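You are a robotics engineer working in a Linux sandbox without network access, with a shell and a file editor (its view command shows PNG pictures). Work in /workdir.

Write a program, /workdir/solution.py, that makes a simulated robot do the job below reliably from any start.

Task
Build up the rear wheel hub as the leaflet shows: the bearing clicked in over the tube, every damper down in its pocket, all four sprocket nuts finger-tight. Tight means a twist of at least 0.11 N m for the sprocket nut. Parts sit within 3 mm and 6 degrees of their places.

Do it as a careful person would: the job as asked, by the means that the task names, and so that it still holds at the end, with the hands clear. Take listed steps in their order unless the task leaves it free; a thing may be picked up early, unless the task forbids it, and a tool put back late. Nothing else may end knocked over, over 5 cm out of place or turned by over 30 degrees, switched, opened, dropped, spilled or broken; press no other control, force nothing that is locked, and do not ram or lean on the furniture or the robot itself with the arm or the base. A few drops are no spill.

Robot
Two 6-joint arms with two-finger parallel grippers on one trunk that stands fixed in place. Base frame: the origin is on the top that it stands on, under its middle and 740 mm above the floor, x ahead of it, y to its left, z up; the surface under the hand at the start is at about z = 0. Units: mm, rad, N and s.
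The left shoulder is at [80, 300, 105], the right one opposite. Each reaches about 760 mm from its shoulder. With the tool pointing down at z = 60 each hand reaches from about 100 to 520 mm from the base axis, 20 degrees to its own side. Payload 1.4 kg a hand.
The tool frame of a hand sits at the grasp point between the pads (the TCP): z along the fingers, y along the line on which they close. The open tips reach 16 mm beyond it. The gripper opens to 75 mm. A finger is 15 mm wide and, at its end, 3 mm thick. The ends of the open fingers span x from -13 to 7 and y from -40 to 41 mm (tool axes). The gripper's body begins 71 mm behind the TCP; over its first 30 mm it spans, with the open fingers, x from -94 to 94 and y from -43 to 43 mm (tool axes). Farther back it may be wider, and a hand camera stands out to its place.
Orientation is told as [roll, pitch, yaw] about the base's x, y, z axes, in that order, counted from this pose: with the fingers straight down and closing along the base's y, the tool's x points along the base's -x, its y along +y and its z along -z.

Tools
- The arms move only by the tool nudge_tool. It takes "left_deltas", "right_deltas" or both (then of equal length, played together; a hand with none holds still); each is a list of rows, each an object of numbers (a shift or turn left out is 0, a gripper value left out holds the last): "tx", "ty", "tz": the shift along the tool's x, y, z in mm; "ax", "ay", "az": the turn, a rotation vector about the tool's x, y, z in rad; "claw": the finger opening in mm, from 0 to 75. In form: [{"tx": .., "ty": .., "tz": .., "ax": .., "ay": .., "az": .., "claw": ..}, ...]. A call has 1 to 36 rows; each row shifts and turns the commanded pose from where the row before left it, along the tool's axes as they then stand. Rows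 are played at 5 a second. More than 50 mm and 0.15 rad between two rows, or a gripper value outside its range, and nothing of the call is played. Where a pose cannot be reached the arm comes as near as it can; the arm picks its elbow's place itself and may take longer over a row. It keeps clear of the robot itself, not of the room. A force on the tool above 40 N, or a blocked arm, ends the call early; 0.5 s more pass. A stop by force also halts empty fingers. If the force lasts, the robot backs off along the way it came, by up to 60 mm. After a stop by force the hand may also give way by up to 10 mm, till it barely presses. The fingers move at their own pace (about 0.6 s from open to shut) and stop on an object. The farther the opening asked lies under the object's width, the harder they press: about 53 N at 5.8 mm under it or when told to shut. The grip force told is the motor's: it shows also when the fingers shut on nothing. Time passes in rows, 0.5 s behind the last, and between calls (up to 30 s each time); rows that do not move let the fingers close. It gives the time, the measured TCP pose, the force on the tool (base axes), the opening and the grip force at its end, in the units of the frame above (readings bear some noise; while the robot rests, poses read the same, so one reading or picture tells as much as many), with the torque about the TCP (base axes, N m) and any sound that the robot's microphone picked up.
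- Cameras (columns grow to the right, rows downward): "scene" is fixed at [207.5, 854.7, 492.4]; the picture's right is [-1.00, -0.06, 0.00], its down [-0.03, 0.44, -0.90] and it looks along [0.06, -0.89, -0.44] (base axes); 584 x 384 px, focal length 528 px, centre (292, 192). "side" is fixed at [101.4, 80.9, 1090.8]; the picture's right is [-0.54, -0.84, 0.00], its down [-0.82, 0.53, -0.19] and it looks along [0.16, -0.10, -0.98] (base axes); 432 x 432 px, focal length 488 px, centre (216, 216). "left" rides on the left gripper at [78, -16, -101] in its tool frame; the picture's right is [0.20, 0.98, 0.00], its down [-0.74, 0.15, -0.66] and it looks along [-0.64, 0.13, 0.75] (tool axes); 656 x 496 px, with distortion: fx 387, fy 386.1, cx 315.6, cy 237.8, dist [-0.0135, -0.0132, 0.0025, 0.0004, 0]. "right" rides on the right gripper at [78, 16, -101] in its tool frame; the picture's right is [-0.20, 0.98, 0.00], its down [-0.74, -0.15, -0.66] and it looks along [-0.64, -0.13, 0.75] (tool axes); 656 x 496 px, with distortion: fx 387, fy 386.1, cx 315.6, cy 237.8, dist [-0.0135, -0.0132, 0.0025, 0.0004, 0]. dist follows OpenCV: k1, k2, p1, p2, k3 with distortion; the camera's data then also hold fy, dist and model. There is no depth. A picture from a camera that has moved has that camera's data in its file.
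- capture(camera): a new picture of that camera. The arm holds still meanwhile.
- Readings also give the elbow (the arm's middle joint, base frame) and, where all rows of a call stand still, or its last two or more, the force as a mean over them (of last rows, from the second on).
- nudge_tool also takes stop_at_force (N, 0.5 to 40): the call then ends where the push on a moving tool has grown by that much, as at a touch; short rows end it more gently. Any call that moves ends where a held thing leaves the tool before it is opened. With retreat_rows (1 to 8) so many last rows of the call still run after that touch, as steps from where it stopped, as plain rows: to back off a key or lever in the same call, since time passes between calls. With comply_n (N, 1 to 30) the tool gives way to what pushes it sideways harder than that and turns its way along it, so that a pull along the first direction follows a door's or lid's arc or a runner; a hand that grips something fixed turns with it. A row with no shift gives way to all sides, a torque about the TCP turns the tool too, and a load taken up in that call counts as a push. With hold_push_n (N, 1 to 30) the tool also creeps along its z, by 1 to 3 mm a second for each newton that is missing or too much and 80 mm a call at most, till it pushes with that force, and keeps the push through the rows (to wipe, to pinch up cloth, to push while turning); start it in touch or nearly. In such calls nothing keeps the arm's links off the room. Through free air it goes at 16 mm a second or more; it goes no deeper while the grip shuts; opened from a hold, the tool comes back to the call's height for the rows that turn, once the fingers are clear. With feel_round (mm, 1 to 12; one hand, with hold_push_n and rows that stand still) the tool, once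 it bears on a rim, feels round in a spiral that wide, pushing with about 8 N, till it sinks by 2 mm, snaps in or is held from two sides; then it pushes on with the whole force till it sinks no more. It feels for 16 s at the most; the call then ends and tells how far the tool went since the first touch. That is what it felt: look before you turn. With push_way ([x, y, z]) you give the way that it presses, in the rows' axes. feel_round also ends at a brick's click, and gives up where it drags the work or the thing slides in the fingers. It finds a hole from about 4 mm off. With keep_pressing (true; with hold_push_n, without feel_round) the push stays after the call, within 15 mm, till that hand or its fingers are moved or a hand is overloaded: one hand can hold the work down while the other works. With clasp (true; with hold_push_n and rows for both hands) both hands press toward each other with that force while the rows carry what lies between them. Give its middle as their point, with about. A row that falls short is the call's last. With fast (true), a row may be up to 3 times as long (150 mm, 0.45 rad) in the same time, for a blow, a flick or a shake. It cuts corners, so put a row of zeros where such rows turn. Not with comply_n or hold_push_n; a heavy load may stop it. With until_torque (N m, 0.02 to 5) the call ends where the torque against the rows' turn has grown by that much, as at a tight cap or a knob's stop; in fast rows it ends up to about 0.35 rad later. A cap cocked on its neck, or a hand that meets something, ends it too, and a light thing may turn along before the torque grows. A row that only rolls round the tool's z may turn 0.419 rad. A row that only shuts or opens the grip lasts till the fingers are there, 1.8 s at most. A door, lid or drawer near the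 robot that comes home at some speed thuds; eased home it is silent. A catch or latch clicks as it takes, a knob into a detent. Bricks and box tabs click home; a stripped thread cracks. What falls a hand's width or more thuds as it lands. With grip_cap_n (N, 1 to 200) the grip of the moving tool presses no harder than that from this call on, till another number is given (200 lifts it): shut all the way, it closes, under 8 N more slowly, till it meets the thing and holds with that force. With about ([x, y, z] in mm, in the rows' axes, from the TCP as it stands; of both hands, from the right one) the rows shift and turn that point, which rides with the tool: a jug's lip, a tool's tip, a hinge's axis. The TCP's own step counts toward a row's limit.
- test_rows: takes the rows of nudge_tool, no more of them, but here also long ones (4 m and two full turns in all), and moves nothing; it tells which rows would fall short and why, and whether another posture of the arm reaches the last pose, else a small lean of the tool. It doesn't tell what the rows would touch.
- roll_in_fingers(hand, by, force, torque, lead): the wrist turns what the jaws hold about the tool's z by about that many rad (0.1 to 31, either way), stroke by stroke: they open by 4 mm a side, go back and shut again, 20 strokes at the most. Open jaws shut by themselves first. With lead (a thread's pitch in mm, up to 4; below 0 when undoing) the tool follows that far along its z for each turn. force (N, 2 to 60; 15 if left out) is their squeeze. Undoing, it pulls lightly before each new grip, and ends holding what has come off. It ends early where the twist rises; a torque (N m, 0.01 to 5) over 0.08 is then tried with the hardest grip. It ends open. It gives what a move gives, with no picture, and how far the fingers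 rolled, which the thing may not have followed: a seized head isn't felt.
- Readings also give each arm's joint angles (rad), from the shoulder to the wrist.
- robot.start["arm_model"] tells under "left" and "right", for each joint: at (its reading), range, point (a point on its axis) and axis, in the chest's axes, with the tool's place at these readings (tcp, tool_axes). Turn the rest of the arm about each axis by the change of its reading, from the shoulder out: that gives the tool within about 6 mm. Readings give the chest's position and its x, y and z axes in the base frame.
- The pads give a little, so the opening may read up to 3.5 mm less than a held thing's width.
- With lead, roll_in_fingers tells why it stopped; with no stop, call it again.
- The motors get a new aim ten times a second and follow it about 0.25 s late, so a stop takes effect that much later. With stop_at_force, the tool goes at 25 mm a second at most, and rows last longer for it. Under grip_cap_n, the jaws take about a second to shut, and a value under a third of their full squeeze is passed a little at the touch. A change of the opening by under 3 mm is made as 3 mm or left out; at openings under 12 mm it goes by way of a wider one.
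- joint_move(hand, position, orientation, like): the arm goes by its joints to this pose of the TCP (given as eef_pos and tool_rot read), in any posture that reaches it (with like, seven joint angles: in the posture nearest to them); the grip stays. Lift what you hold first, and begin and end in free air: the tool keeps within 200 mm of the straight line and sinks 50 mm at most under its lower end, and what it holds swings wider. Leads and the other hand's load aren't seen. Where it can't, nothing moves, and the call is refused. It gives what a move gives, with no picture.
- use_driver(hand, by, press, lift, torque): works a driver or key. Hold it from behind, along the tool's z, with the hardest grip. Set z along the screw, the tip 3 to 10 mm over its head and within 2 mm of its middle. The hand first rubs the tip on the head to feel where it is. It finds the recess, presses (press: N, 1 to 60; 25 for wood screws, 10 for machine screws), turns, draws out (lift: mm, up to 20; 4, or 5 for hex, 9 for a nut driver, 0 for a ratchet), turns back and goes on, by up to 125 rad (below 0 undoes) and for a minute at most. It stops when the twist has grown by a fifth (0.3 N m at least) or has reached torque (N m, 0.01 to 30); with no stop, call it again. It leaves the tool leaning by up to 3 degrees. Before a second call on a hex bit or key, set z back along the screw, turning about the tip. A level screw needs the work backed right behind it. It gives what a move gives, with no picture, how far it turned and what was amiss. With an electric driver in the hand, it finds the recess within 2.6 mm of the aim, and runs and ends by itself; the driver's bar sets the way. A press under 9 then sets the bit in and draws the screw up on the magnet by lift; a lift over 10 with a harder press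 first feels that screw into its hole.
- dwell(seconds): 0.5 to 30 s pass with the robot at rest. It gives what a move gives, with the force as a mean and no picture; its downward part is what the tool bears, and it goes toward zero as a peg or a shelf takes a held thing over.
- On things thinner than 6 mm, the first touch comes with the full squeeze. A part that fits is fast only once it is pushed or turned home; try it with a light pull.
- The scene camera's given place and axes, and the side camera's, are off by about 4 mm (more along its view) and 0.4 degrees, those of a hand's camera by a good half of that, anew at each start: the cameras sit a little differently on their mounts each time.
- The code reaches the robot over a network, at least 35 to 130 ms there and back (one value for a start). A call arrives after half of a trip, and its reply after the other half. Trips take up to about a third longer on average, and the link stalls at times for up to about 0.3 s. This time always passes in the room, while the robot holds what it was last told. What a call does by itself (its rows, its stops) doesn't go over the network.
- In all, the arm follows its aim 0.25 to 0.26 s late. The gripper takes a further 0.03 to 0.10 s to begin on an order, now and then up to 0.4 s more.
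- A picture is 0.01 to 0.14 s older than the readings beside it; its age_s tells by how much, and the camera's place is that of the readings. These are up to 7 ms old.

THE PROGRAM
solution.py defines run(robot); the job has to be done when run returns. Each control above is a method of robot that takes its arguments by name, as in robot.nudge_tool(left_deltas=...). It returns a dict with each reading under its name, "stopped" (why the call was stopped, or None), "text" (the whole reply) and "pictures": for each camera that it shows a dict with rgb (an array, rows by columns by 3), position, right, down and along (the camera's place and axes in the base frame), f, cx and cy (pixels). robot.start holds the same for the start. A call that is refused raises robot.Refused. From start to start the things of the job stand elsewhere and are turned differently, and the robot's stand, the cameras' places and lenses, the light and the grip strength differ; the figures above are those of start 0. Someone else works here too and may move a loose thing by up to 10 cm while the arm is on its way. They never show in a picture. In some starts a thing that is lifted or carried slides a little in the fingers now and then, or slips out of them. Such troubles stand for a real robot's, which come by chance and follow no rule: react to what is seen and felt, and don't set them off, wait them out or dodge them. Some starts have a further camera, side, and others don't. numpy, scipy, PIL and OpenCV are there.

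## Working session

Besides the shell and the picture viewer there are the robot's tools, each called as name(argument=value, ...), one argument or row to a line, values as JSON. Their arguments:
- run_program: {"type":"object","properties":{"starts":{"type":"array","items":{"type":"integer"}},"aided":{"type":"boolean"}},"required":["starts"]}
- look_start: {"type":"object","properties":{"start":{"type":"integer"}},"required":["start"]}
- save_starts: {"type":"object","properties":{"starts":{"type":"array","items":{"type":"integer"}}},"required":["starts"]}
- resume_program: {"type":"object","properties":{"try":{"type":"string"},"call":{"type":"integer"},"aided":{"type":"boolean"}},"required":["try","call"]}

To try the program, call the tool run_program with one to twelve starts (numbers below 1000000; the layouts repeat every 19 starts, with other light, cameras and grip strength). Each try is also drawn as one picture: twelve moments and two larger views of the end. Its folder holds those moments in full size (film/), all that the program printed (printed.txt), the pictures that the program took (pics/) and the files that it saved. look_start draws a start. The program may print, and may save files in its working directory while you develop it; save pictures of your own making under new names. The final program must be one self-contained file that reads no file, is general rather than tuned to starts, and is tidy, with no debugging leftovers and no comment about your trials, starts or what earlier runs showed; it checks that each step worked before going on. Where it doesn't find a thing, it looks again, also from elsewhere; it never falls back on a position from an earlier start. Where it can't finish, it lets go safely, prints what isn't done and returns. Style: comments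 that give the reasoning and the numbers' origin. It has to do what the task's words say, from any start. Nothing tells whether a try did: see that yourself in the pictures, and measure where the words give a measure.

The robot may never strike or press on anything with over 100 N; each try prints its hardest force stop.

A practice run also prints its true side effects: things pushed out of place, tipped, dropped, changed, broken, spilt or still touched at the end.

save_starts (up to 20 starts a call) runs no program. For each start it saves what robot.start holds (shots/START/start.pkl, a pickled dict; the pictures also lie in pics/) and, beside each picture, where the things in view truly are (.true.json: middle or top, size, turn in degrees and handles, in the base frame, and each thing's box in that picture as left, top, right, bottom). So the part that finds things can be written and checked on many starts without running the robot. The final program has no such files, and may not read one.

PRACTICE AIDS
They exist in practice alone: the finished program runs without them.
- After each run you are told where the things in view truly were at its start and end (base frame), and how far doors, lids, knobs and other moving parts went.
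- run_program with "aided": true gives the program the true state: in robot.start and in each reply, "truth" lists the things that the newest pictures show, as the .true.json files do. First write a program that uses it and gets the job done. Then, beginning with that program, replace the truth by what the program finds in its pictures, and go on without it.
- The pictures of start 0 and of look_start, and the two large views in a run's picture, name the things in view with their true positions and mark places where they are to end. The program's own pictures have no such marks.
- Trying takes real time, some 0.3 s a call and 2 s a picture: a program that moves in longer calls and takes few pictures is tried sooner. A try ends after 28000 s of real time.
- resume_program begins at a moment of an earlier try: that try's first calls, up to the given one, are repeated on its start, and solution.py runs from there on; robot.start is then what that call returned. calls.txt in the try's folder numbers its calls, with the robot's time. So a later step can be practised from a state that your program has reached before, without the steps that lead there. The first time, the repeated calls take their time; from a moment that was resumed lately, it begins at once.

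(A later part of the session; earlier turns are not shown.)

```bash
cd /workdir; cat src/00* src/10_frames.py src/20_vision.py 2>/dev/null
```

```text
import copy
from collections import Counter

import cv2
import numpy as np
from scipy.spatial import ConvexHull
from scipy.spatial.transform import Rotation

X, Y, Z = np.eye(3)
DEG = np.pi / 180


# ---------------------------------------------------------------- poses
# A pose is a 4 x 4 matrix in mm. All of these also take stacks of them.

def shift(x=0.0, y=0.0, z=0.0):
    x, y, z = np.broadcast_arrays(x, y, z)
    pose = np.zeros(x.shape + (4, 4)) + np.eye(4)
    pose[..., :3, 3] = np.stack([x, y, z], -1)
    return pose


def turn(axis, angle=1.0):
    """The turn by the rotation vector axis * angle."""
    vector = np.asarray(axis, float) * np.asarray(angle, float)[..., None]
    pose = np.zeros(vector.shape[:-1] + (4, 4)) + np.eye(4)
    pose[..., :3, :3] = Rotation.from_rotvec(vector.reshape(-1, 3)).as_matrix().reshape(vector.shape + (3,))
    return pose


def inverse(pose):
    back = np.zeros_like(pose) + np.eye(4)
    back[..., :3, :3] = np.swapaxes(pose[..., :3, :3], -1, -2)
    back[..., :3, 3] = -np.einsum("...ij,...i->...j", pose[..., :3, :3], pose[..., :3, 3])
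    return back


def apply(pose, points):
    points = np.asarray(points, float)
    if pose.ndim == 2:
        return points @ pose[:3, :3].T + pose[:3, 3]
    return points @ np.swapaxes(pose[..., :3, :3], -1, -2) + pose[..., None, :3, 3]


def place(pose):
    return pose[..., :3, 3]


def rotvec(pose):
    matrices = pose[..., :3, :3]
    return Rotation.from_matrix(matrices.reshape(-1, 3, 3)).as_rotvec().reshape(matrices.shape[:-1])


def rigid(pose):
    """The pose rid of rounding errors, which would grow threefold with each use of inverse in a loop."""
    return shift(*place(pose)) @ turn(rotvec(pose))


def moved(pose, step):
    """The pose turned about its own origin by step[:3] and shifted by step[3:], both in world axes."""
    result = turn(step[:3]) @ pose
    result[:3, 3] = place(pose) + step[3:]
    return result


def about(point, turning):
    """A turn about the origin, made about a point instead."""
    return shift(*point) @ turning @ shift(*-point)


def difference(pose, other):
    """The step that moves other to pose."""
    return np.concatenate([rotvec(pose @ inverse(other)), place(pose) - place(other)], -1)


def unit(vectors):
    return vectors / (np.linalg.norm(vectors, axis=-1, keepdims=True) + 1e-12)


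def tilt_of(pose):
    return np.arccos(np.clip(pose[..., 2, 2], -1, 1))


def yaw_of(pose):
    return np.arctan2(pose[..., 1, 0] - pose[..., 0, 1], pose[..., 0, 0] + pose[..., 1, 1])


def wrap(angle, period=2 * np.pi):
    return (angle + period / 2) % period - period / 2


# ---------------------------------------------------------------- kinematics
# Lengths and limits are those of robot.start["arm_model"]. Six angles serve both arms:
# base yaw, shoulder, elbow, wrist pitch, wrist sway (0 = straight) and roll.

UPPER_ARM, FOREARM, FOREARM_BEND, WRIST_LINK = 264.0, 252.24, 0.2402, 74.1
SHOULDER_OUT, WRIST_TO_TCP = 20.0, np.array([44.0, 0.0, 166.2])
LOWER = np.array([-2.58, -1.535, 0.42, -1.535, -1.535, -2.059])  # the elbow is kept from stretching out
UPPER = np.array([2.58, 2.059, 3.054, 1.535, 1.535, 2.059])
TOOL_DOWN = np.diag([-1.0, 1.0, -1.0, 1.0])


def arm_base(side):
    return np.array([60.0, 300.0 * side, 105.0])


def arm_points(side, q):
    """The shoulder, the elbow, the wrist's pitch joint and the wrist's middle."""
    upper, fore, wrist = q[..., 1], q[..., 1] + q[..., 2] - FOREARM_BEND, q[..., 1:4].sum(-1)
    angles = np.stack([0 * upper + np.pi / 2, upper, fore, wrist], -1)
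    lengths = np.array([SHOULDER_OUT, UPPER_ARM, FOREARM, WRIST_LINK])
    out, up = np.cumsum(lengths * np.sin(angles), -1), np.cumsum(lengths * np.cos(angles), -1)
    return arm_base(side) + np.stack([out * np.cos(q[..., :1]), out * np.sin(q[..., :1]), up], -1)


def forward(side, q):
    pose = turn(Z, q[..., 0]) @ turn(Y, q[..., 1:4].sum(-1) - np.pi) @ turn(X, q[..., 4]) @ turn(Z, q[..., 5])
    pose = pose @ TOOL_DOWN
    pose[..., :3, 3] = arm_points(side, q)[..., 3, :] + pose[..., :3, :3] @ WRIST_TO_TCP
    return pose


def backward(side, pose):
    """The joint angles for a tool pose. Out of reach the elbow comes out stretched, which LOWER rules out."""
    wrist = place(pose) - pose[..., :3, :3] @ WRIST_TO_TCP - arm_base(side)
    yaw = np.arctan2(wrist[..., 1], wrist[..., 0])
    rest = turn(Z, -yaw) @ pose @ TOOL_DOWN
    sway = -np.arcsin(np.clip(rest[..., 1, 2], -1, 1))
    pitch = np.arctan2(rest[..., 0, 2], rest[..., 2, 2]) + np.pi
    roll = np.arctan2(rest[..., 1, 0], rest[..., 1, 1])
    out = np.hypot(wrist[..., 0], wrist[..., 1]) - SHOULDER_OUT - WRIST_LINK * np.sin(pitch)
    up = wrist[..., 2] - WRIST_LINK * np.cos(pitch)
    bend = np.arccos(np.clip((out ** 2 + up ** 2 - UPPER_ARM ** 2 - FOREARM ** 2) / (2 * UPPER_ARM * FOREARM), -1, 1))
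    shoulder = np.arctan2(out, up) - np.arctan2(FOREARM * np.sin(bend), UPPER_ARM + FOREARM * np.cos(bend))
    elbow = bend + FOREARM_BEND
    return np.stack([yaw, shoulder, elbow, pitch - shoulder - elbow, sway, roll], -1)


def joint_room(q):
    """How far the nearest joint is from its limit, in rad; below zero the pose can't be reached."""
    return np.minimum(q - LOWER, UPPER - q).min(-1)


# ---------------------------------------------------------------- solids and edges

class Solid:
    """A convex solid, held as the planes of its corners' hull."""

    def __init__(self, corners):
        self.corners = np.asarray(corners, float)
        planes = np.unique(ConvexHull(self.corners).equations.round(4), axis=0)
        self.normals, self.offsets = planes[:, :3], planes[:, 3]
        self.middle = (self.corners.min(0) + self.corners.max(0)) / 2
        self.radius = np.linalg.norm(self.corners - self.middle, axis=1).max()

    def distance(self, points):
        """Signed, and too small rather than too large near the solid's edges."""
        return (points @ self.normals.T + self.offsets).max(-1)

    def crossed(self, eye, points, grown=0.0, beyond=False):
        """Whether the sight line to each point (or on beyond it) passes through the solid."""
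        start = self.normals @ eye + self.offsets - grown
        rate = (points - eye) @ self.normals.T
        along = -start / np.where(np.abs(rate) < 1e-9, 1e-9, rate)
        enters = np.where(rate < 0, along, 0).max(-1)
        leaves = np.where(rate >= 0, along, np.inf).min(-1)
        return enters < (leaves if beyond else np.minimum(leaves, 1))


class Ring:
    """A round wall about the z axis. It serves as a Solid does, for eyes that look down on it."""

    def __init__(self, inner, outer, bottom, top):
        self.inner, self.outer, self.bottom, self.top = inner, outer, bottom, top
        self.corners = np.vstack([ring_points(outer, z, 24) for z in (bottom, top)])
        self.middle, self.radius = np.array([0, 0, (bottom + top) / 2]), np.hypot(outer, (top - bottom) / 2)

    def distance(self, points):
        radius, z = np.linalg.norm(points[..., :2], axis=-1), points[..., 2]
        return np.maximum(np.maximum(self.inner - radius, radius - self.outer), np.maximum(self.bottom - z, z - self.top))

    def crossed(self, eye, points, grown=0.0, beyond=False):
        flat, down = (points - eye)[..., :2], np.minimum(points[..., 2] - eye[2], -1e-6)
        first, last = np.maximum((self.top + grown - eye[2]) / down, 0), (self.bottom - eye[2]) / down
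        last = last if beyond else np.minimum(last, 1)
        nearest = np.clip(-(flat @ eye[:2]) / ((flat ** 2).sum(-1) + 1e-9), first, last)
        radii = np.linalg.norm(eye[:2] + np.stack([first, last, nearest])[..., None] * flat, axis=-1)
        return (first < last) & (radii.max(0) > self.inner - grown) & (radii.min(0) < self.outer + grown)


class Plate:
    """A round plate with round holes (x, y, radius), for telling what it hides."""

    def __init__(self, radius, thickness, holes):
        self.radius, self.thickness, self.holes = radius, thickness, np.array(holes)

    def crossed(self, eye, points, grown=0.0, beyond=False):
        rays = points - eye
        along = np.stack([(z - eye[2]) / np.minimum(rays[..., 2], -1e-6) for z in (0, self.thickness)])
        at = eye[:2] + along[..., None] * rays[..., :2]
        through = (np.linalg.norm(at[..., None, :] - self.holes[:, :2], axis=-1) < self.holes[:, 2] - grown).all(0).any(-1)
        return (np.linalg.norm(at, axis=-1) < self.radius + grown).any(0) & ~through & (beyond | (along[0] < 1.01))


def covers(solids, eye, points, grown=0.0, beyond=False):
    hit = np.zeros(points.shape[:-1], bool)
    for solid in solids:
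        hit |= solid.crossed(eye, points, grown, beyond)
    return hit


def ring_points(radius, z, count, phase=0.0):
    angles = phase + np.arange(count) * 2 * np.pi / count
    return np.stack([radius * np.cos(angles), radius * np.sin(angles), np.full(count, float(z))], 1)


def drum(radius, bottom, top, sides=20, centre=(0, 0)):
    return Solid(np.vstack([ring_points(radius, bottom, sides), ring_points(radius, top, sides)]) + [*centre[:2], 0])


def block(low, high):
    return Solid([[x, y, z] for x in (low[0], high[0]) for y in (low[1], high[1]) for z in (low[2], high[2])])


# An edge is an array of samples: point (3), tangent (3), and the way to its brighter side (3, or zeros).

def circle(radius, z, count, brighter=0, centre=(0, 0)):
    """brighter: +1 if the outside is brighter, -1 if the inside is."""
    out = ring_points(1.0, 0, count, np.pi / count)
    return np.hstack([radius * out + [*centre[:2], z], np.cross(Z, out), brighter * out])


def line(start, end, count, brighter=(0, 0, 0)):
    start, end = np.asarray(start, float), np.asarray(end, float)
    points = start + (end - start) * ((np.arange(count) + 0.5) / count)[:, None]
    return np.hstack([points, np.tile([*unit(end - start), *brighter], (count, 1))])


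def outline(corners, spacing, closed=True):
    ends = list(corners[1:]) + ([corners[0]] if closed else [])
    return np.vstack([line(a, b, max(1, round(np.linalg.norm(np.subtract(b, a)) / spacing)))
                      for a, b in zip(corners, ends)])


def carried(pose, edges):
    return np.hstack([apply(pose, edges[:, :3]), edges[:, 3:6] @ pose[:3, :3].T, edges[:, 6:] @ pose[:3, :3].T])


def fourfold(edges, phase=0.0):
    return np.vstack([carried(turn(Z, phase + k * np.pi / 2), edges) for k in range(4)])


class Shape:
    """What a thing looks like, in its own frame: its edges, and the solids that hide some of them.

    flank: radius, bottom and top of a round side, whose outline depends on the eye.
    dark:  the thing is black, so that only its outline shows, and that as a step up in brightness.
    inner: edges of a dark thing that show none the less.
    """

    def __init__(self, edges, solids=(), flank=None, dark=False, inner=()):
        self.edges, self.solids, self.flank, self.dark = np.vstack(edges), list(solids), flank, dark
        self.inner = np.vstack(inner) if len(inner) else np.zeros((0, 9))
        self.round = np.abs((self.edges[:, :2] * self.edges[:, 3:5]).sum(1)).max() < 1e-6

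    def seen_from(self, eye):
        edges = self.edges
        if self.flank and np.hypot(*eye[:2]) > 1.5 * self.flank[0]:
            radius, bottom, top = self.flank
            bearing, half = np.arctan2(eye[1], eye[0]), np.arccos(radius / np.hypot(*eye[:2]))
            feet = [radius * np.array([np.cos(a), np.sin(a)]) for a in (bearing - half, bearing + half)]
            count = int((top - bottom) / 2 * np.hypot(*eye[:2]) / np.linalg.norm(eye)) + 1
            edges = np.vstack([edges] + [line([*foot, bottom], [*foot, top], count) for foot in feet])
        if self.dark:
            across = unit(np.cross(edges[:, 3:6], edges[:, :3] - eye))
            left, right = (covers(self.solids, eye, edges[:, :3] + way * across, beyond=True) for way in (0.35, -0.35))
            edges = np.hstack([edges[:, :6], across * np.where(left, -1, 1)[:, None]])[left != right]
            return np.vstack([edges, self.inner[~covers(self.solids, eye, self.inner[:, :3], -0.15)]])
        return edges[~covers(self.solids, eye, edges[:, :3], -0.15)]


# ---------------------------------------------------------------- pictures

def camera_pose(picture):
    pose = shift(*picture["position"])
    pose[:3, :3] = Rotation.from_matrix(np.array([picture[k] for k in ("right", "down", "along")]).T).as_matrix()
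    return pose


class View:
    """A picture, the pose of its camera, and what is known to stand in the way: (solids, pose) pairs."""

    def __init__(self, picture, pose, screens=()):
        self.rgb, self.pose, self.screens = picture["rgb"], pose, list(screens)
        self.focal = np.array([picture["f"], picture.get("fy", picture["f"])])
        self.centre = np.array([picture["cx"], picture["cy"]])
        self.distortion = np.array(picture.get("dist", np.zeros(5)), float)
        # The square root evens out the contrast of edges in light and in shade.
        self.tone = cv2.GaussianBlur(np.sqrt(self.rgb.astype(np.float32) / 255 + 0.01), (0, 0), 0.8)
        self.slopes = [cv2.Sobel(self.tone, -1, *order) / 8 for order in ((1, 0), (0, 1))]
        self.faint = max(0.006, 2.5 * float(np.median(np.linalg.norm(self.slopes[0][::4, ::4], axis=2))))

    def pixels(self, points):
        local = apply(inverse(self.pose), points)
        x, y = np.moveaxis(np.clip(local[..., :2] / np.maximum(local[..., 2:], 1), -1.6, 1.6), -1, 0)
        k1, k2, p1, p2, k3 = self.distortion
        r2 = x * x + y * y
        radial = 1 + r2 * (k1 + r2 * (k2 + r2 * k3))
        bent = [x * radial + 2 * p1 * x * y + p2 * (r2 + 2 * x * x), y * radial + p1 * (r2 + 2 * y * y) + 2 * p2 * x * y]
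        return np.stack(bent, -1) * self.focal + self.centre

    def rays(self, pixels):
        matrix = np.array([[self.focal[0], 0, self.centre[0]], [0, self.focal[1], self.centre[1]], [0, 0, 1]])
        flat = cv2.undistortPoints(np.asarray(pixels, float).reshape(-1, 1, 2), matrix, self.distortion)[:, 0]
        return np.c_[flat, np.ones(len(flat))] @ self.pose[:3, :3].T

    def on_level(self, pixels, z):
        rays = self.rays(pixels)
        return place(self.pose) + rays * ((z - self.pose[2, 3]) / np.minimum(rays[:, 2], -1e-3))[:, None]

    def framed(self, pixels):
        # The gripper's body fills the picture's lowest fifth.
        height, width = self.rgb.shape[:2]
        return (pixels > 3).all(-1) & (pixels[..., 0] < width - 4) & (pixels[..., 1] < 0.77 * height)

    def shows(self, points, grown=0.8, beyond=False):
        eye = place(self.pose)
        clear = self.framed(self.pixels(points)) & ((points - eye) @ self.pose[:3, 2] > 30)
        for solids, pose in self.screens:
            back = inverse(pose)
            clear &= ~covers(solids, apply(back, eye), apply(back, points), grown, beyond)
        return clear

    def sample(self, image, pixels):
        rows = pixels.reshape(-1, pixels.shape[-2], 2).astype(np.float32)
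        return cv2.remap(image, rows, None, cv2.INTER_LINEAR).reshape(*pixels.shape[:-1], -1)

    def edges_of(self, shape, pose):
        """The shape's edge samples that this view should show, in the shape's frame."""
        edges = shape.seen_from(apply(inverse(pose), place(self.pose)))
        return edges[self.shows(apply(pose, edges[:, :3]))]

    def trace(self, edges):
        """Pixels, normals and polarity (1: brighter along the normal, 0: not known) of edge samples."""
        pixels = self.pixels(edges[:, :3])
        normals = unit(self.pixels(edges[:, :3] + 0.1 * edges[:, 3:6]) - pixels)[:, ::-1] * [-1, 1]
        side = ((self.pixels(edges[:, :3] + 0.1 * edges[:, 6:]) - pixels) * normals).sum(1)
        return pixels, normals * np.where(side < 0, -1, 1)[:, None], np.abs(side) > 1e-6

    def contrast(self, pixels, normals, polar):
        """The slope of the picture across each edge sample at several pixels: (samples, pixels)."""
        slope = sum(self.sample(self.slopes[k], pixels) * normals[:, None, k:k + 1] for k in (0, 1))
        return np.linalg.norm(slope, axis=2) * (~polar[:, None] | (slope.sum(2) > 0))

    def match(self, edges, reach):
        """Seeks each sample's edge along its normal: (found pixels, normals, whether found)."""
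        pixels, normals, polar = self.trace(edges)
        steps = np.arange(-reach - 1, reach + 1.01, 0.5)
        slope = self.contrast(pixels[:, None] + normals[:, None] * steps[:, None], normals, polar)
        peaks = (slope[:, 1:-1] >= slope[:, :-2]) & (slope[:, 1:-1] > slope[:, 2:])
        merit = np.sqrt(slope[:, 1:-1]) * peaks * np.exp(-(steps[1:-1] / reach) ** 2)
        best, rows = merit.argmax(1) + 1, np.arange(len(edges))
        before, top, after = (slope[rows, best + k] for k in (-1, 0, 1))
        offset = steps[best] + 0.25 * (before - after) / np.minimum(before - 2 * top + after, -1e-9)
        return pixels + normals * offset[:, None], normals, (merit.max(1) > 0) & (top > self.faint)

    def slide(self, edges, reach, stride=1.0):
        """Slides the edges' picture over the view: (best mean contrast from 0 to 1, its shift in pixels)."""
        pixels, normals, polar = self.trace(edges)
        steps = np.arange(-reach, reach + 0.01, stride)
        shifts = np.stack(np.meshgrid(steps, steps), -1).reshape(-1, 2)
        slope = self.contrast(pixels[:, None] + shifts, normals, polar)
        merit = (slope / (slope + 3 * self.faint)).mean(0)
        return merit.max(), shifts[merit.argmax()]


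class Fit:
    """A shape's pose refined until its edges lie on those of one or more views.

    spread: how far the pose may lie from expected, as a 6 x 6 covariance or as six deviations
    (turns about, then shifts along the world's axes). reaches: the search width of each round, in pixels.
    Afterwards share is the part of the expected edge samples that were found within a pixel.
    """

    def __init__(self, shape, pose, views, spread, reaches=(5, 3, 2, 2), expected=None):
        spread = np.asarray(spread, float)
        prior = np.linalg.inv(spread) if spread.ndim == 2 else np.diag(spread ** -2.0)
        expected = pose if expected is None else expected
        self.shape, self.pose, self.share, self.count, self.information = shape, pose, 0.0, 0, np.zeros((6, 6))
        for reach in reaches:
            matches, wanted = [], 0
            for view in views:
                edges = view.edges_of(shape, self.pose)
                wanted += len(edges)
                if len(edges):
                    pixels, normals, found = view.match(carried(self.pose, edges), reach)
                    matches.append((view, edges[found, :3], pixels[found], normals[found]))
            if sum(len(match[1]) for match in matches) < 6:
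                self.share, self.count = 0.0, 0
                return
            for _ in range(3):
                errors, rates = map(np.concatenate, zip(*(self.linearised(*match) for match in matches)))
                # Cauchy weights. Neighbouring samples err alike, so each counts as good to 1 px only.
                weights = 1 / (1 + (errors / max(0.5, reach / 4)) ** 2)
                self.information = rates.T @ (rates * weights[:, None])
                pull = rates.T @ (weights * errors) + prior @ difference(self.pose, expected)
                self.pose = moved(self.pose, -np.linalg.solve(self.information + prior, pull))
            if shape.round:
                self.pose = self.pose @ turn(Z, -yaw_of(inverse(expected) @ self.pose))
            self.count = float(np.exp(-errors ** 2).sum())
            self.share = self.count / wanted

    def linearised(self, view, points, pixels, normals):
        points = apply(self.pose, points)
        local = apply(inverse(view.pose), points)
        gain = normals * view.focal / local[:, 2:]
        rate = np.c_[gain, -(gain * local[:, :2]).sum(1) / local[:, 2]] @ view.pose[:3, :3].T
        return ((view.pixels(points) - pixels) * normals).sum(1), np.c_[np.cross(points - place(self.pose), rate), rate]


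def slid(shape, pose, view, reach, stride=1.0, level=True):
    """The pose shifted to where the shape's edges suit the view best: (merit, pose).

    It is shifted along its own level, or else square to the line of sight.
    """
    edges = carried(pose, view.edges_of(shape, pose))
    if len(edges) < 8:
        return 0.0, pose
    merit, by = view.slide(edges, reach, stride)
    middle, eye = edges[:, :3].mean(0), place(view.pose)
    pixel = view.pixels(middle) + by
    there = view.on_level(pixel, middle[2])[0] if level else eye + unit(view.rays(pixel)[0]) * np.linalg.norm(middle - eye)
    return merit, shift(*(there - middle)) @ pose
```

```bash
cd /workdir; cat src/30_things.py src/40_arm.py
```

```text
# ---------------------------------------------------------------- the hand's form
# In the tool frame, measured in pictures of the fingers. Each finger is a fin: its front edge (on the
# camera's side) is straight, its back slants away toward -x.

TIP = 16.0
OPEN = 75.0
FINGER_FRONT = 7.0
FINGER_Z = np.array([16.0, 11.0, 0.0, -15.0, -30.0, -45.0, -55.0, -62.0])
FINGER_BACK = np.array([-6.0, -9.8, -18.8, -29.3, -40.2, -62.0, -88.0, -94.0])
FINGER_THICK = np.array([2.7, 3.2, 5.1, 8.8, 15.0, 21.4, 26.0, 28.0])


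def finger_slice(z, spacing=1e3):
    """Points on the inner and outer face of the +y finger, shut."""
    back, thick = (np.interp(-z, -FINGER_Z, values) for values in (FINGER_BACK, FINGER_THICK))
    xs = np.linspace(back, FINGER_FRONT, int((FINGER_FRONT - back) / spacing) + 2)
    return [[x, y, z] for x in xs for y in (0, thick)]


def both_fingers(points, opening):
    points = np.add(points, [0, opening / 2, 0])
    return [points, points * [1, -1, 1]]


def finger_solids(opening):
    pieces = [sum((finger_slice(z) for z in levels), []) for levels in (FINGER_Z[:3], FINGER_Z[2:5], FINGER_Z[4:])]
    return [Solid(points) for piece in pieces for points in both_fingers(piece, opening)]


FINGER_POINTS = sum((finger_slice(z, 5 + (TIP - z) / 5) for z in (16, 12, 7, 1, -6, -15, -25, -36, -47, -60)), [])


def hand_points(side, opening):
    """Points on the fingers, the gripper's body and the camera, for telling how near they come to things."""
    body = [[x, y, z] for x in np.linspace(-94, 5, 4) for y in (-43, 0, 43) for z in (-66, -101)]
    camera = [[x, y - 16 * side, z] for x, z in ((62, -108), (86, -86), (106, -110), (84, -132)) for y in (-19, 19)]
    return np.vstack(both_fingers(FINGER_POINTS, opening) + [body, camera, [[40, 0, -112]]])


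def finger_shape():
    """The outline of the open fingers as their own camera sees it."""
    edges = []
    for way in (-1, 1):
        back = [[x, way * OPEN / 2, z] for x, z in ((-10.7, 9.8), (-19.75, -1.2), (-30.1, -16.2), (-41.05, -31.2))]
        front = [[6.55, way * (OPEN / 2 + y), z]
                 for y, z in ((2.96, 10.8), (4.76, 0.8), (6.84, -11.2), (13.81, -28.2), (21.41, -46.2))]
        edges += [line(a, b, 8, (-1, 0, 1)) for a, b in zip(back, back[1:])]
        edges += [line(a, b, 8, (0, way, 0)) for a, b in zip(front, front[1:])]
        edges.append(line([5.5, way * (OPEN / 2 + 0.6), TIP], [5.5, way * (OPEN / 2 + 1.4), TIP], 4, Z))
    return Shape(edges)


# ---------------------------------------------------------------- the things
# Sizes in mm, measured in hand camera pictures. Each origin lies in the middle of the underside, but a
# damper's lies on the hub's axis, with its pocket along x.

BOARD_TOP, MAT_TOP = 12.0, 14.0
BOARD_HALF = np.array([135.0, 370.0])
HUB_HEIGHT, BOSS_TOP, SEAT_FLOOR, POCKET_FLOOR = 70.0, 66.0, 56.3, 48.0
CARRIER_DISC, CARRIER_BOSS, STUD_TOP, STUD_CIRCLE = 23.15, 35.0, 41.35, 45.0
SPROCKET_TOP = CARRIER_DISC + 6.0
LEAFLET_HALF, MAT_HALF = 210.0, 85.0
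STUDS = ring_points(STUD_CIRCLE, 0, 4, 45 * DEG)


class Kind:
    """A kind of thing.

    bulk:  the room that it takes.
    folds: how often it looks the same in a full turn about its z (0: it is round).
    screen: what of it hides other things, if not all its bulk.
    """

    def __init__(self, name, shape, bulk, folds=0, screen=None):
        self.name, self.shape, self.bulk, self.folds, self.screen = name, shape, bulk, folds, screen or bulk
        self.points = np.vstack([solid.corners for solid in bulk])
        self.middle = (self.points.min(0) + self.points.max(0)) / 2
        self.height = self.points[:, 2].max()


def board_kind():
    corners = [[x * BOARD_HALF[0], y * BOARD_HALF[1], BOARD_TOP] for x, y in ((1, 1), (-1, 1), (-1, -1), (1, -1))]
    return Kind("board", Shape([outline(corners, 12)]), [block([*-BOARD_HALF, 0], [*BOARD_HALF, BOARD_TOP])], 2)


def hub_kind():
    rib = np.vstack([line([26, y, 68.7], [55, y, 68.7], 7) for y in (-1.6, 1.6)])
    edges = [circle(62.0, HUB_HEIGHT, 64), circle(57.1, HUB_HEIGHT, 64), circle(22.74, BOSS_TOP, 32),
             circle(18.87, BOSS_TOP, 28), circle(9.9, SEAT_FLOOR, 14), circle(72.3, 47.2, 40), fourfold(rib, 45 * DEG)]
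    walls = [Ring(57.1, 62, 0, HUB_HEIGHT), Ring(18.87, 22.74, 0, BOSS_TOP)]
    floors = [Ring(9.9, 19, 0, SEAT_FLOOR), Ring(19, 72.3, 0, POCKET_FLOOR)]
    ribs = [Solid(apply(turn(Z, (45 + 90 * k) * DEG), block([22, -1.6, POCKET_FLOOR], [58, 1.6, 68.7]).corners)) for k in range(4)]
    return Kind("hub", Shape(edges, walls), walls + floors + ribs, 4)


def carrier_kind():
    studs = [drum(4, CARRIER_DISC, STUD_TOP, 8, at) for at in STUDS]
    boss = Ring(11.4, 24.5, CARRIER_DISC, CARRIER_BOSS)
    edges = [circle(59.3, CARRIER_DISC, 64), circle(23.46, CARRIER_BOSS, 32), circle(17.74, CARRIER_BOSS + 0.2, 32, 1),
             circle(11.4, CARRIER_BOSS + 0.2, 12)] + [circle(2.95, STUD_TOP, 8, centre=at) for at in STUDS]
    bulk = [Ring(0, 60, 0, CARRIER_DISC), boss] + studs
    return Kind("carrier", Shape(edges, bulk[1:]), bulk, 4, [Ring(0, 60, 17, CARRIER_DISC)] + bulk[1:])


def sprocket_kind():
    holes = [(0, 0, 25.25)] + [(x, y, 11.7) for x, y, _ in ring_points(48.1, 0, 4)] + [(x, y, 4.25) for x, y, _ in STUDS]
    edges = [circle(radius, 6, int(4 + 1.44 * radius), centre=(x, y)) for x, y, radius in holes]
    return Kind("sprocket", Shape(edges), [Ring(25.25, 74.5, 0, 6)], 4, [Plate(74.5, 6, holes)])


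def wheel_kind(carrier, sprocket):
    """The carrier with the sprocket on it, which hides its rim."""
    raised = shift(z=CARRIER_DISC)
    holes = carried(raised, sprocket.shape.edges)
    holes = holes[np.abs(np.linalg.norm(holes[:, :2], axis=1) - STUD_CIRCLE) + np.abs(np.abs(holes[:, 0]) - np.abs(holes[:, 1])) > 12]
    edges = [holes, carrier.shape.edges[carrier.shape.edges[:, 2] > CARRIER_DISC]]
    return Kind("wheel", Shape(edges, carrier.shape.solids), carrier.bulk + [Ring(25.25, 74.5, CARRIER_DISC, SPROCKET_TOP)], 4)


def sleeve_solid(radius, chamfer, height):
    levels = ((radius - 0.6 * chamfer, 0), (radius, chamfer), (radius, height - chamfer), (radius - 0.6 * chamfer, height))
    return Solid(np.vstack([ring_points(r, z, 32) for r, z in levels]))


def tube_kind():
    edges = [circle(r, z, count, brighter) for z in (0, 44) for r, count, brighter in ((9.2, 28, 0), (6.15, 22, 1))]
    return Kind("tube", Shape(edges, [sleeve_solid(9.45, 0.5, 44)], flank=(9.5, 1, 43)), [drum(9.5, 0, 44, 12)])


def collar_kind():
    edges = [circle(r, z, 32) for r, z in ((10.36, 0), (10.85, 0.85), (10.85, 23.15), (10.36, 24))]
    bores = [circle(6.15, z, 20, 1) for z in (0, 24)]
    shape = Shape(edges, [sleeve_solid(10.85, 0.85, 24)], flank=(10.85, 1, 23), dark=True, inner=bores)
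    return Kind("collar", shape, [drum(11, 0, 24, 12)])


def bearing_kind():
    rings = ((18.2, 40, 0), (15.34, 36, 0), (9.06, 24, 0), (6.05, 20, 1))
    edges = [circle(r, z, count, brighter) for z in (0, 12) for r, count, brighter in rings]
    return Kind("bearing", Shape(edges, [drum(18.2, 0, 12, 32)]), [drum(18.5, 0, 12, 16)])


def nut_kind():
    top, foot = ring_points(7.37, 12.8, 6), ring_points(7.37, 1.2, 6)
    edges = [outline(list(top), 1.9), circle(4.15, 12.8, 20, 1), circle(4.15, 0, 20, 1), circle(8.5, 1.2, 24), circle(8.5, 0, 24)]
    solids = [Solid(np.vstack([top, foot])), drum(8.5, 0, 1.2, 16)]
    return Kind("nut", Shape(edges + [line(a, b, 4) for a, b in zip(top, foot)], solids), solids, 6)


def damper_kind():
    """Two rubber blocks, chamfered above and below, and a thin web between their undersides."""

    def level(corners, radius, z):
        inner, end, outer, slot = corners
        arc = np.linspace(np.arctan2(outer[1], outer[0]), np.arctan2(slot[1], slot[0]), 5)
        return np.array([[*inner, z], [*end, z]] + [[radius * np.cos(a), radius * np.sin(a), z] for a in arc])

    wide = ((23.1, 6.0), (20.76, 16.2), (41.5, 37.0), (55.3, 6.0))
    narrow = ((25.0, 7.6), (23.1, 16.6), (41.4, 35.0), (53.6, 7.6))
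    levels = np.array([level(narrow, 54.2, 0), level(wide, 55.6, 3.8), level(wide, 55.6, 16.85), level(narrow, 54.2, 20)])
    edges, inner, solids = [], [], []
    for corners in (levels, levels * [1, -1, 1]):
        rims = [[line(a, b, n) for a, b, n in zip(ring, np.roll(ring, -1, 0), (4, 10, 3, 3, 3, 3, 10))] for ring in corners]
        edges += sum(rims, []) + [line(corners[k, i], corners[k + 1, i], n) for i in (0, 1, 2, 6) for k, n in enumerate((2, 5, 2))]
        inner += rims[3]
        solids.append(Solid(corners.reshape(-1, 3)))
    edges += [line([x, -5, z], [x, 5, z], 5) for x in (27.45, 49.4) for z in (0, 2.45)]
    solids.append(block([27.45, -8, 0], [49.4, 8, 2.45]))
    return Kind("damper", Shape(edges, solids, dark=True, inner=inner), solids, 1)


BOARD, HUB, CARRIER, SPROCKET = board_kind(), hub_kind(), carrier_kind(), sprocket_kind()
WHEEL = wheel_kind(CARRIER, SPROCKET)
TUBE, COLLAR, BEARING, NUT, DAMPER = tube_kind(), collar_kind(), bearing_kind(), nut_kind(), damper_kind()
LEAFLET = Kind("leaflet", None, [Solid([[x, y, z] for x, z in ((0, 0), (193, 265), (193, 0)) for y in (-LEAFLET_HALF, LEAFLET_HALF)])])
BARS = Kind("bars", None, [block([-67, y - 7, 0], [67, y + 7, 12]) for y in (-35, 35)])  # that the sprocket waits on
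# The robot's post and the feet of its arms, with 10 mm to spare: the calibration may shift the frame by that much.
STAND = Kind("stand", None, [drum(60, 0, 75), drum(40, 0, 700, 12)] + [drum(58, 0, 150, 12, (60, y)) for y in (-300, 300)]
             + [block([10, y - 112, 0], [110, y + 112, 8]) for y in (-300, 300)])


class Thing:
    """flat: whether it rests on a level, and doesn't lean. level: the height of its origin when it was last set down."""

    def __init__(self, kind, pose, flat=True):
        self.kind, self.pose, self.flat, self.level = kind, pose, flat, pose[2, 3]

    @property
    def middle(self):
        return apply(self.pose, self.kind.middle)
# ---------------------------------------------------------------- the arms
# The readings are some degrees and up to 20 mm off. An arm's errors are modelled as a shift and a turn of
# its base, an offset in each joint, sag under the links' weight, and a shift and a turn of the camera.
# All poses outside this class are true ones, in a frame in which the table is level at z = 0.

ERROR_SPREAD = np.repeat([0.02, 15.0, 0.05, 0.02, 0.006, 2.5], [3, 3, 6, 3, 3, 3])
ROW_SHIFT, ROW_TURN = 40.0, 0.14  # nudge_tool allows 50 mm and 0.15 rad in a row


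class Trouble(Exception):
    """Something didn't go as planned; the step goes on from a new look."""


def step_pose(step):
    return moved(np.eye(4), step)


def weight_moments(q):
    """What the shoulder, the elbow and the wrist bear, in kg m, from rough guesses of the links' masses."""
    wrist = 0.016 + 0.16 * np.sin(q[..., 1:4].sum(-1))
    elbow = wrist + 0.4 * np.sin(q[..., 1] + q[..., 2] - FOREARM_BEND)
    return np.stack([elbow + 0.74 * np.sin(q[..., 1]), elbow, wrist], -1)


class Arm:
    def __init__(self, robot, name):
        self.robot, self.name, self.side = robot, name, 1 if name == "left" else -1
        self.take(robot.start)
        self.aim, self.trim, self.goal = self.told, np.zeros(6), self.joints
        self.mount = inverse(self.told) @ camera_pose(robot.start["pictures"][name])
        self.fingers = inverse(self.mount)  # the tool's pose in the camera's frame
        self.errors = np.zeros(len(ERROR_SPREAD))
        self.held, self.hold = None, None  # the thing in the fingers, and its pose in the tool's frame
        self.heard_click = False

    def take(self, reply):
        self.reply = reply
        self.told = shift(*reply[self.name + "_eef_pos"])
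        self.told[:3, :3] = Rotation.from_euler("xyz", reply[self.name + "_tool_rot"]).as_matrix() @ TOOL_DOWN[:3, :3]
        self.joints = backward(self.side, self.told)
        self.opening, self.twist = reply[self.name + "_gripper_width"], reply[self.name + "_ft_torque"][2]

    # ---- the model

    def footing(self, errors):
        return shift(*arm_base(self.side)) @ step_pose(errors[:6]) @ shift(*-arm_base(self.side))

    @staticmethod
    def slack(q, errors):
        slack = np.zeros_like(q) + errors[6:12]
        slack[..., 1:4] += errors[12:15] * weight_moments(q)
        return slack

    def camera_at(self, q, errors=None):
        errors = self.errors if errors is None else errors
        return self.footing(errors) @ forward(self.side, q + self.slack(q, errors)) @ step_pose(errors[15:]) @ self.mount

    def tool_at(self, q):
        return self.camera_at(q) @ self.fingers

    def links(self, q):
        return apply(self.footing(self.errors), arm_points(self.side, q + self.slack(q, self.errors)))

    def joints_for(self, tool):
        hand = step_pose(self.errors[15:]) @ self.mount @ self.fingers
        true = q = backward(self.side, inverse(self.footing(self.errors)) @ tool @ inverse(hand))
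        for _ in range(3):
            q = true - self.slack(q, self.errors)
        # A stretched elbow stands for "out of reach", whatever its offset.
        q[..., 2] = np.where(true[..., 2] < LOWER[2] - 0.05, true[..., 2], q[..., 2])
        return q

    @property
    def tool(self):
        return self.tool_at(self.joints)

    @property
    def wanted(self):
        """The tool pose that the last move was meant to end in."""
        return self.tool_at(self.goal)

    @property
    def lag(self):
        """How far the tool stays above that pose, as it does when something holds it up."""
        return self.tool[2, 3] - self.wanted[2, 3]

    # ---- moving

    def rows_to(self, path):
        poses = np.array([self.aim] + [moved(pose, self.trim) for pose in forward(self.side, path)])
        steps = inverse(poses[:-1]) @ poses[1:]
        values = np.c_[place(steps), rotvec(steps)].tolist()
        return [dict(zip(("tx", "ty", "tz", "ax", "ay", "az"), row)) for row in values], poses[1:]

    def filled(self, corners, step=ROW_SHIFT):
        """Joint angles from the present goal through the corners, a row apart."""
        path = [self.goal]
        for corner in corners:
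            fine = np.linspace(path[-1], corner, 61)
            moves = difference(forward(self.side, fine[1:]), forward(self.side, fine[:-1]))
            size = np.maximum(np.linalg.norm(moves[:, :3], axis=1) / ROW_TURN, np.linalg.norm(moves[:, 3:], axis=1) / step)
            along = np.r_[0, np.cumsum(size + 1e-9)]
            marks = np.linspace(0, along[-1], int(along[-1]) + 2)[1:]
            path += list(np.stack([np.interp(marks, along, joint) for joint in fine.T], 1))
        return np.array(path[1:])

    def play(self, path, claws=None, **options):
        """Plays one row for each set of joint angles. claws maps row numbers to openings.

        Returns False if it ended early at the torque asked for.
        """
        rows, poses = self.rows_to(path)
        for number, claw in (claws or {}).items():
            rows[number]["claw"] = float(np.clip(claw, 0, OPEN))
        for first in range(0, len(rows), 36):
            try:
                self.take(self.robot.nudge_tool(**{self.name + "_deltas": rows[first:first + 36]}, **options))
            except self.robot.Refused as refusal:
                raise Trouble(str(refusal))
            last = min(first + 36, len(rows)) - 1
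            self.aim, self.goal = poses[last], path[last]
            self.heard_click |= "snap" in self.reply["text"]
            if self.reply["stopped"] or "out of reach" in self.reply["text"]:
                self.anchor()
                if "torque grew" in self.reply["text"]:
                    return False
                raise Trouble(self.reply["stopped"] or "the %s hand can't get there" % self.name)
        return True

    def anchor(self):
        """After a stop, the robot's command lies about where the tool is."""
        self.aim, self.trim, self.goal = self.told, np.zeros(6), self.joints

    def can_play(self, path):
        """Asks the robot, which knows its own body better than the room's model does."""
        rows = self.rows_to(path[::-1][::len(path) // 37 + 1][::-1])[0]
        try:
            return "every row is in reach" in self.robot.test_rows(**{self.name + "_deltas": rows})["text"]
        except self.robot.Refused:
            return False

    def line(self, tool, step=15.0):
        """Joint angles along the straight way from the wanted pose to another."""
        start = self.wanted
        move = difference(tool, start)
        count = int(max(np.linalg.norm(move[:3]) / (0.9 * ROW_TURN), np.linalg.norm(move[3:]) / step)) + 1
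        return self.joints_for(np.array([moved(start, move * (k + 1) / count) for k in range(count)]))

    def glide(self, tool, step=15.0, **options):
        self.play(self.line(tool, step), **options)

    def set_claw(self, opening, **options):
        self.play(np.array([self.goal] * 2), {0: opening}, **options)

    def back_off(self, tool):
        """Glides toward a pose as far as the joints allow."""
        path = self.line(tool, 7.0)
        able = np.cumprod(joint_room(path) > min(0.02, joint_room(self.goal))).astype(bool)
        if able.any():
            self.play(path[able])

    def take_up_lag(self):
        """Shifts the commands from now on by as much as the tool trails them in free air."""
        self.trim = self.trim + np.r_[0, 0, 0, place(forward(self.side, self.goal)) - place(self.told)]

    def settle(self, within=0.8):
        """Trims the command until the tool is where it is wanted. The joints stick by up to a millimetre."""
        for _ in range(3):
            error = difference(forward(self.side, self.goal), self.told)
            if np.linalg.norm(error[3:5]) < within and abs(error[5]) < 2 * within:
                return
            self.trim = self.trim + 0.7 * error
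            self.play(self.goal[None])

    def look(self):
        picture = self.robot.capture(camera=self.name)["pictures"][self.name]
        self.told = camera_pose(picture) @ inverse(self.mount)
        self.joints = backward(self.side, self.told)
        return HandView(self, picture)


class HandView(View):
    def __init__(self, arm, picture):
        super().__init__(picture, None)
        self.arm, self.joints, self.picture = arm, arm.joints, picture
        self.finger_solids = finger_solids(arm.opening)
        self.behind([])

    def behind(self, things):
        """Brings the camera's pose up to date, and counts the fingers and these things as in the way."""
        self.pose = self.arm.camera_at(self.joints)
        self.tool = self.pose @ self.arm.fingers
        self.screens = [(self.finger_solids, self.tool)] + [(thing.kind.screen, thing.pose) for thing in things]
        return self

    def taken_from(self, joints):
        """The view as it would be from other joint angles, for telling what it would show."""
        other = copy.copy(self)
        other.joints = joints
        return other


class Calibration:
    """Both arms' errors, from sightings of things that stand level at a known height."""

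    def __init__(self, arms):
        self.arms, self.sightings = arms, []

    def add(self, view, landmark, fit, blur=1.0):
        # What the model leaves unexplained: about 0.1 degrees and 0.4 mm at the tool, times blur.
        lever = np.eye(6)
        lever[3:, :3] = np.cross(np.eye(3), place(fit.pose) - place(view.tool)).T
        noise = lever @ np.diag(np.repeat([0.1 * DEG * blur, 0.4 * blur], 3) ** 2) @ lever.T
        weight = np.linalg.solve(np.eye(6) + fit.information @ noise, fit.information)
        root = np.linalg.cholesky((weight + weight.T) / 2 + 1e-8 * np.eye(6)).T
        self.sightings.append((view.arm, view.joints, landmark, inverse(view.pose) @ fit.pose, root))

    def solve(self):
        """Also shifts and turns the landmarks on their levels. Returns each sighting's misfit."""
        arms, joints, marks, seen, roots = zip(*self.sightings)
        joints, seen, roots = np.array(joints), np.array(seen), np.array(roots)
        landmarks, count = list(dict.fromkeys(marks)), len(ERROR_SPREAD)
        which, starts = np.array([landmarks.index(mark) for mark in marks]), np.array([mark.pose for mark in landmarks])
        owned = [np.array([owner is arm for owner in arms]) for arm in self.arms]
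        spread = np.r_[ERROR_SPREAD, ERROR_SPREAD, np.tile([50.0, 50.0, 0.5], len(landmarks))]

        def landmark_poses(values):
            x, y, yaw = values[2 * count:].reshape(-1, 3).T
            return shift(x, y) @ starts @ turn(Z, yaw)

        def misfits(values):
            cameras = np.zeros_like(seen)
            for k, (arm, own) in enumerate(zip(self.arms, owned)):
                if own.any():
                    cameras[own] = arm.camera_at(joints[own], values[k * count:(k + 1) * count])
            return np.einsum("nij,nj->ni", roots, difference(cameras @ seen, landmark_poses(values)[which]))

        values = np.r_[self.arms[0].errors, self.arms[1].errors, np.zeros(3 * len(landmarks))]
        for _ in range(6):
            errors = misfits(values)
            rates = np.stack([(misfits(values + 1e-3 * step) - errors) / 1e-3 for step in np.diag(spread)], -1)
            # Cauchy weights, so that a false sighting or a thing that was moved does no harm.
            sizes = (errors ** 2).sum(1)
            weights = 1 / np.sqrt(1 + sizes / max(12.0, np.median(sizes)))
            rates, errors = (rates * weights[:, None, None]).reshape(-1, len(values)), (errors * weights[:, None]).ravel()
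            values -= spread * np.linalg.solve(rates.T @ rates + np.eye(len(values)), rates.T @ errors + values / spread)
        for k, arm in enumerate(self.arms):
            arm.errors = values[k * count:(k + 1) * count]
        for landmark, pose in zip(landmarks, landmark_poses(values)):
            landmark.pose = pose
        return np.linalg.norm(misfits(values), axis=1)
```

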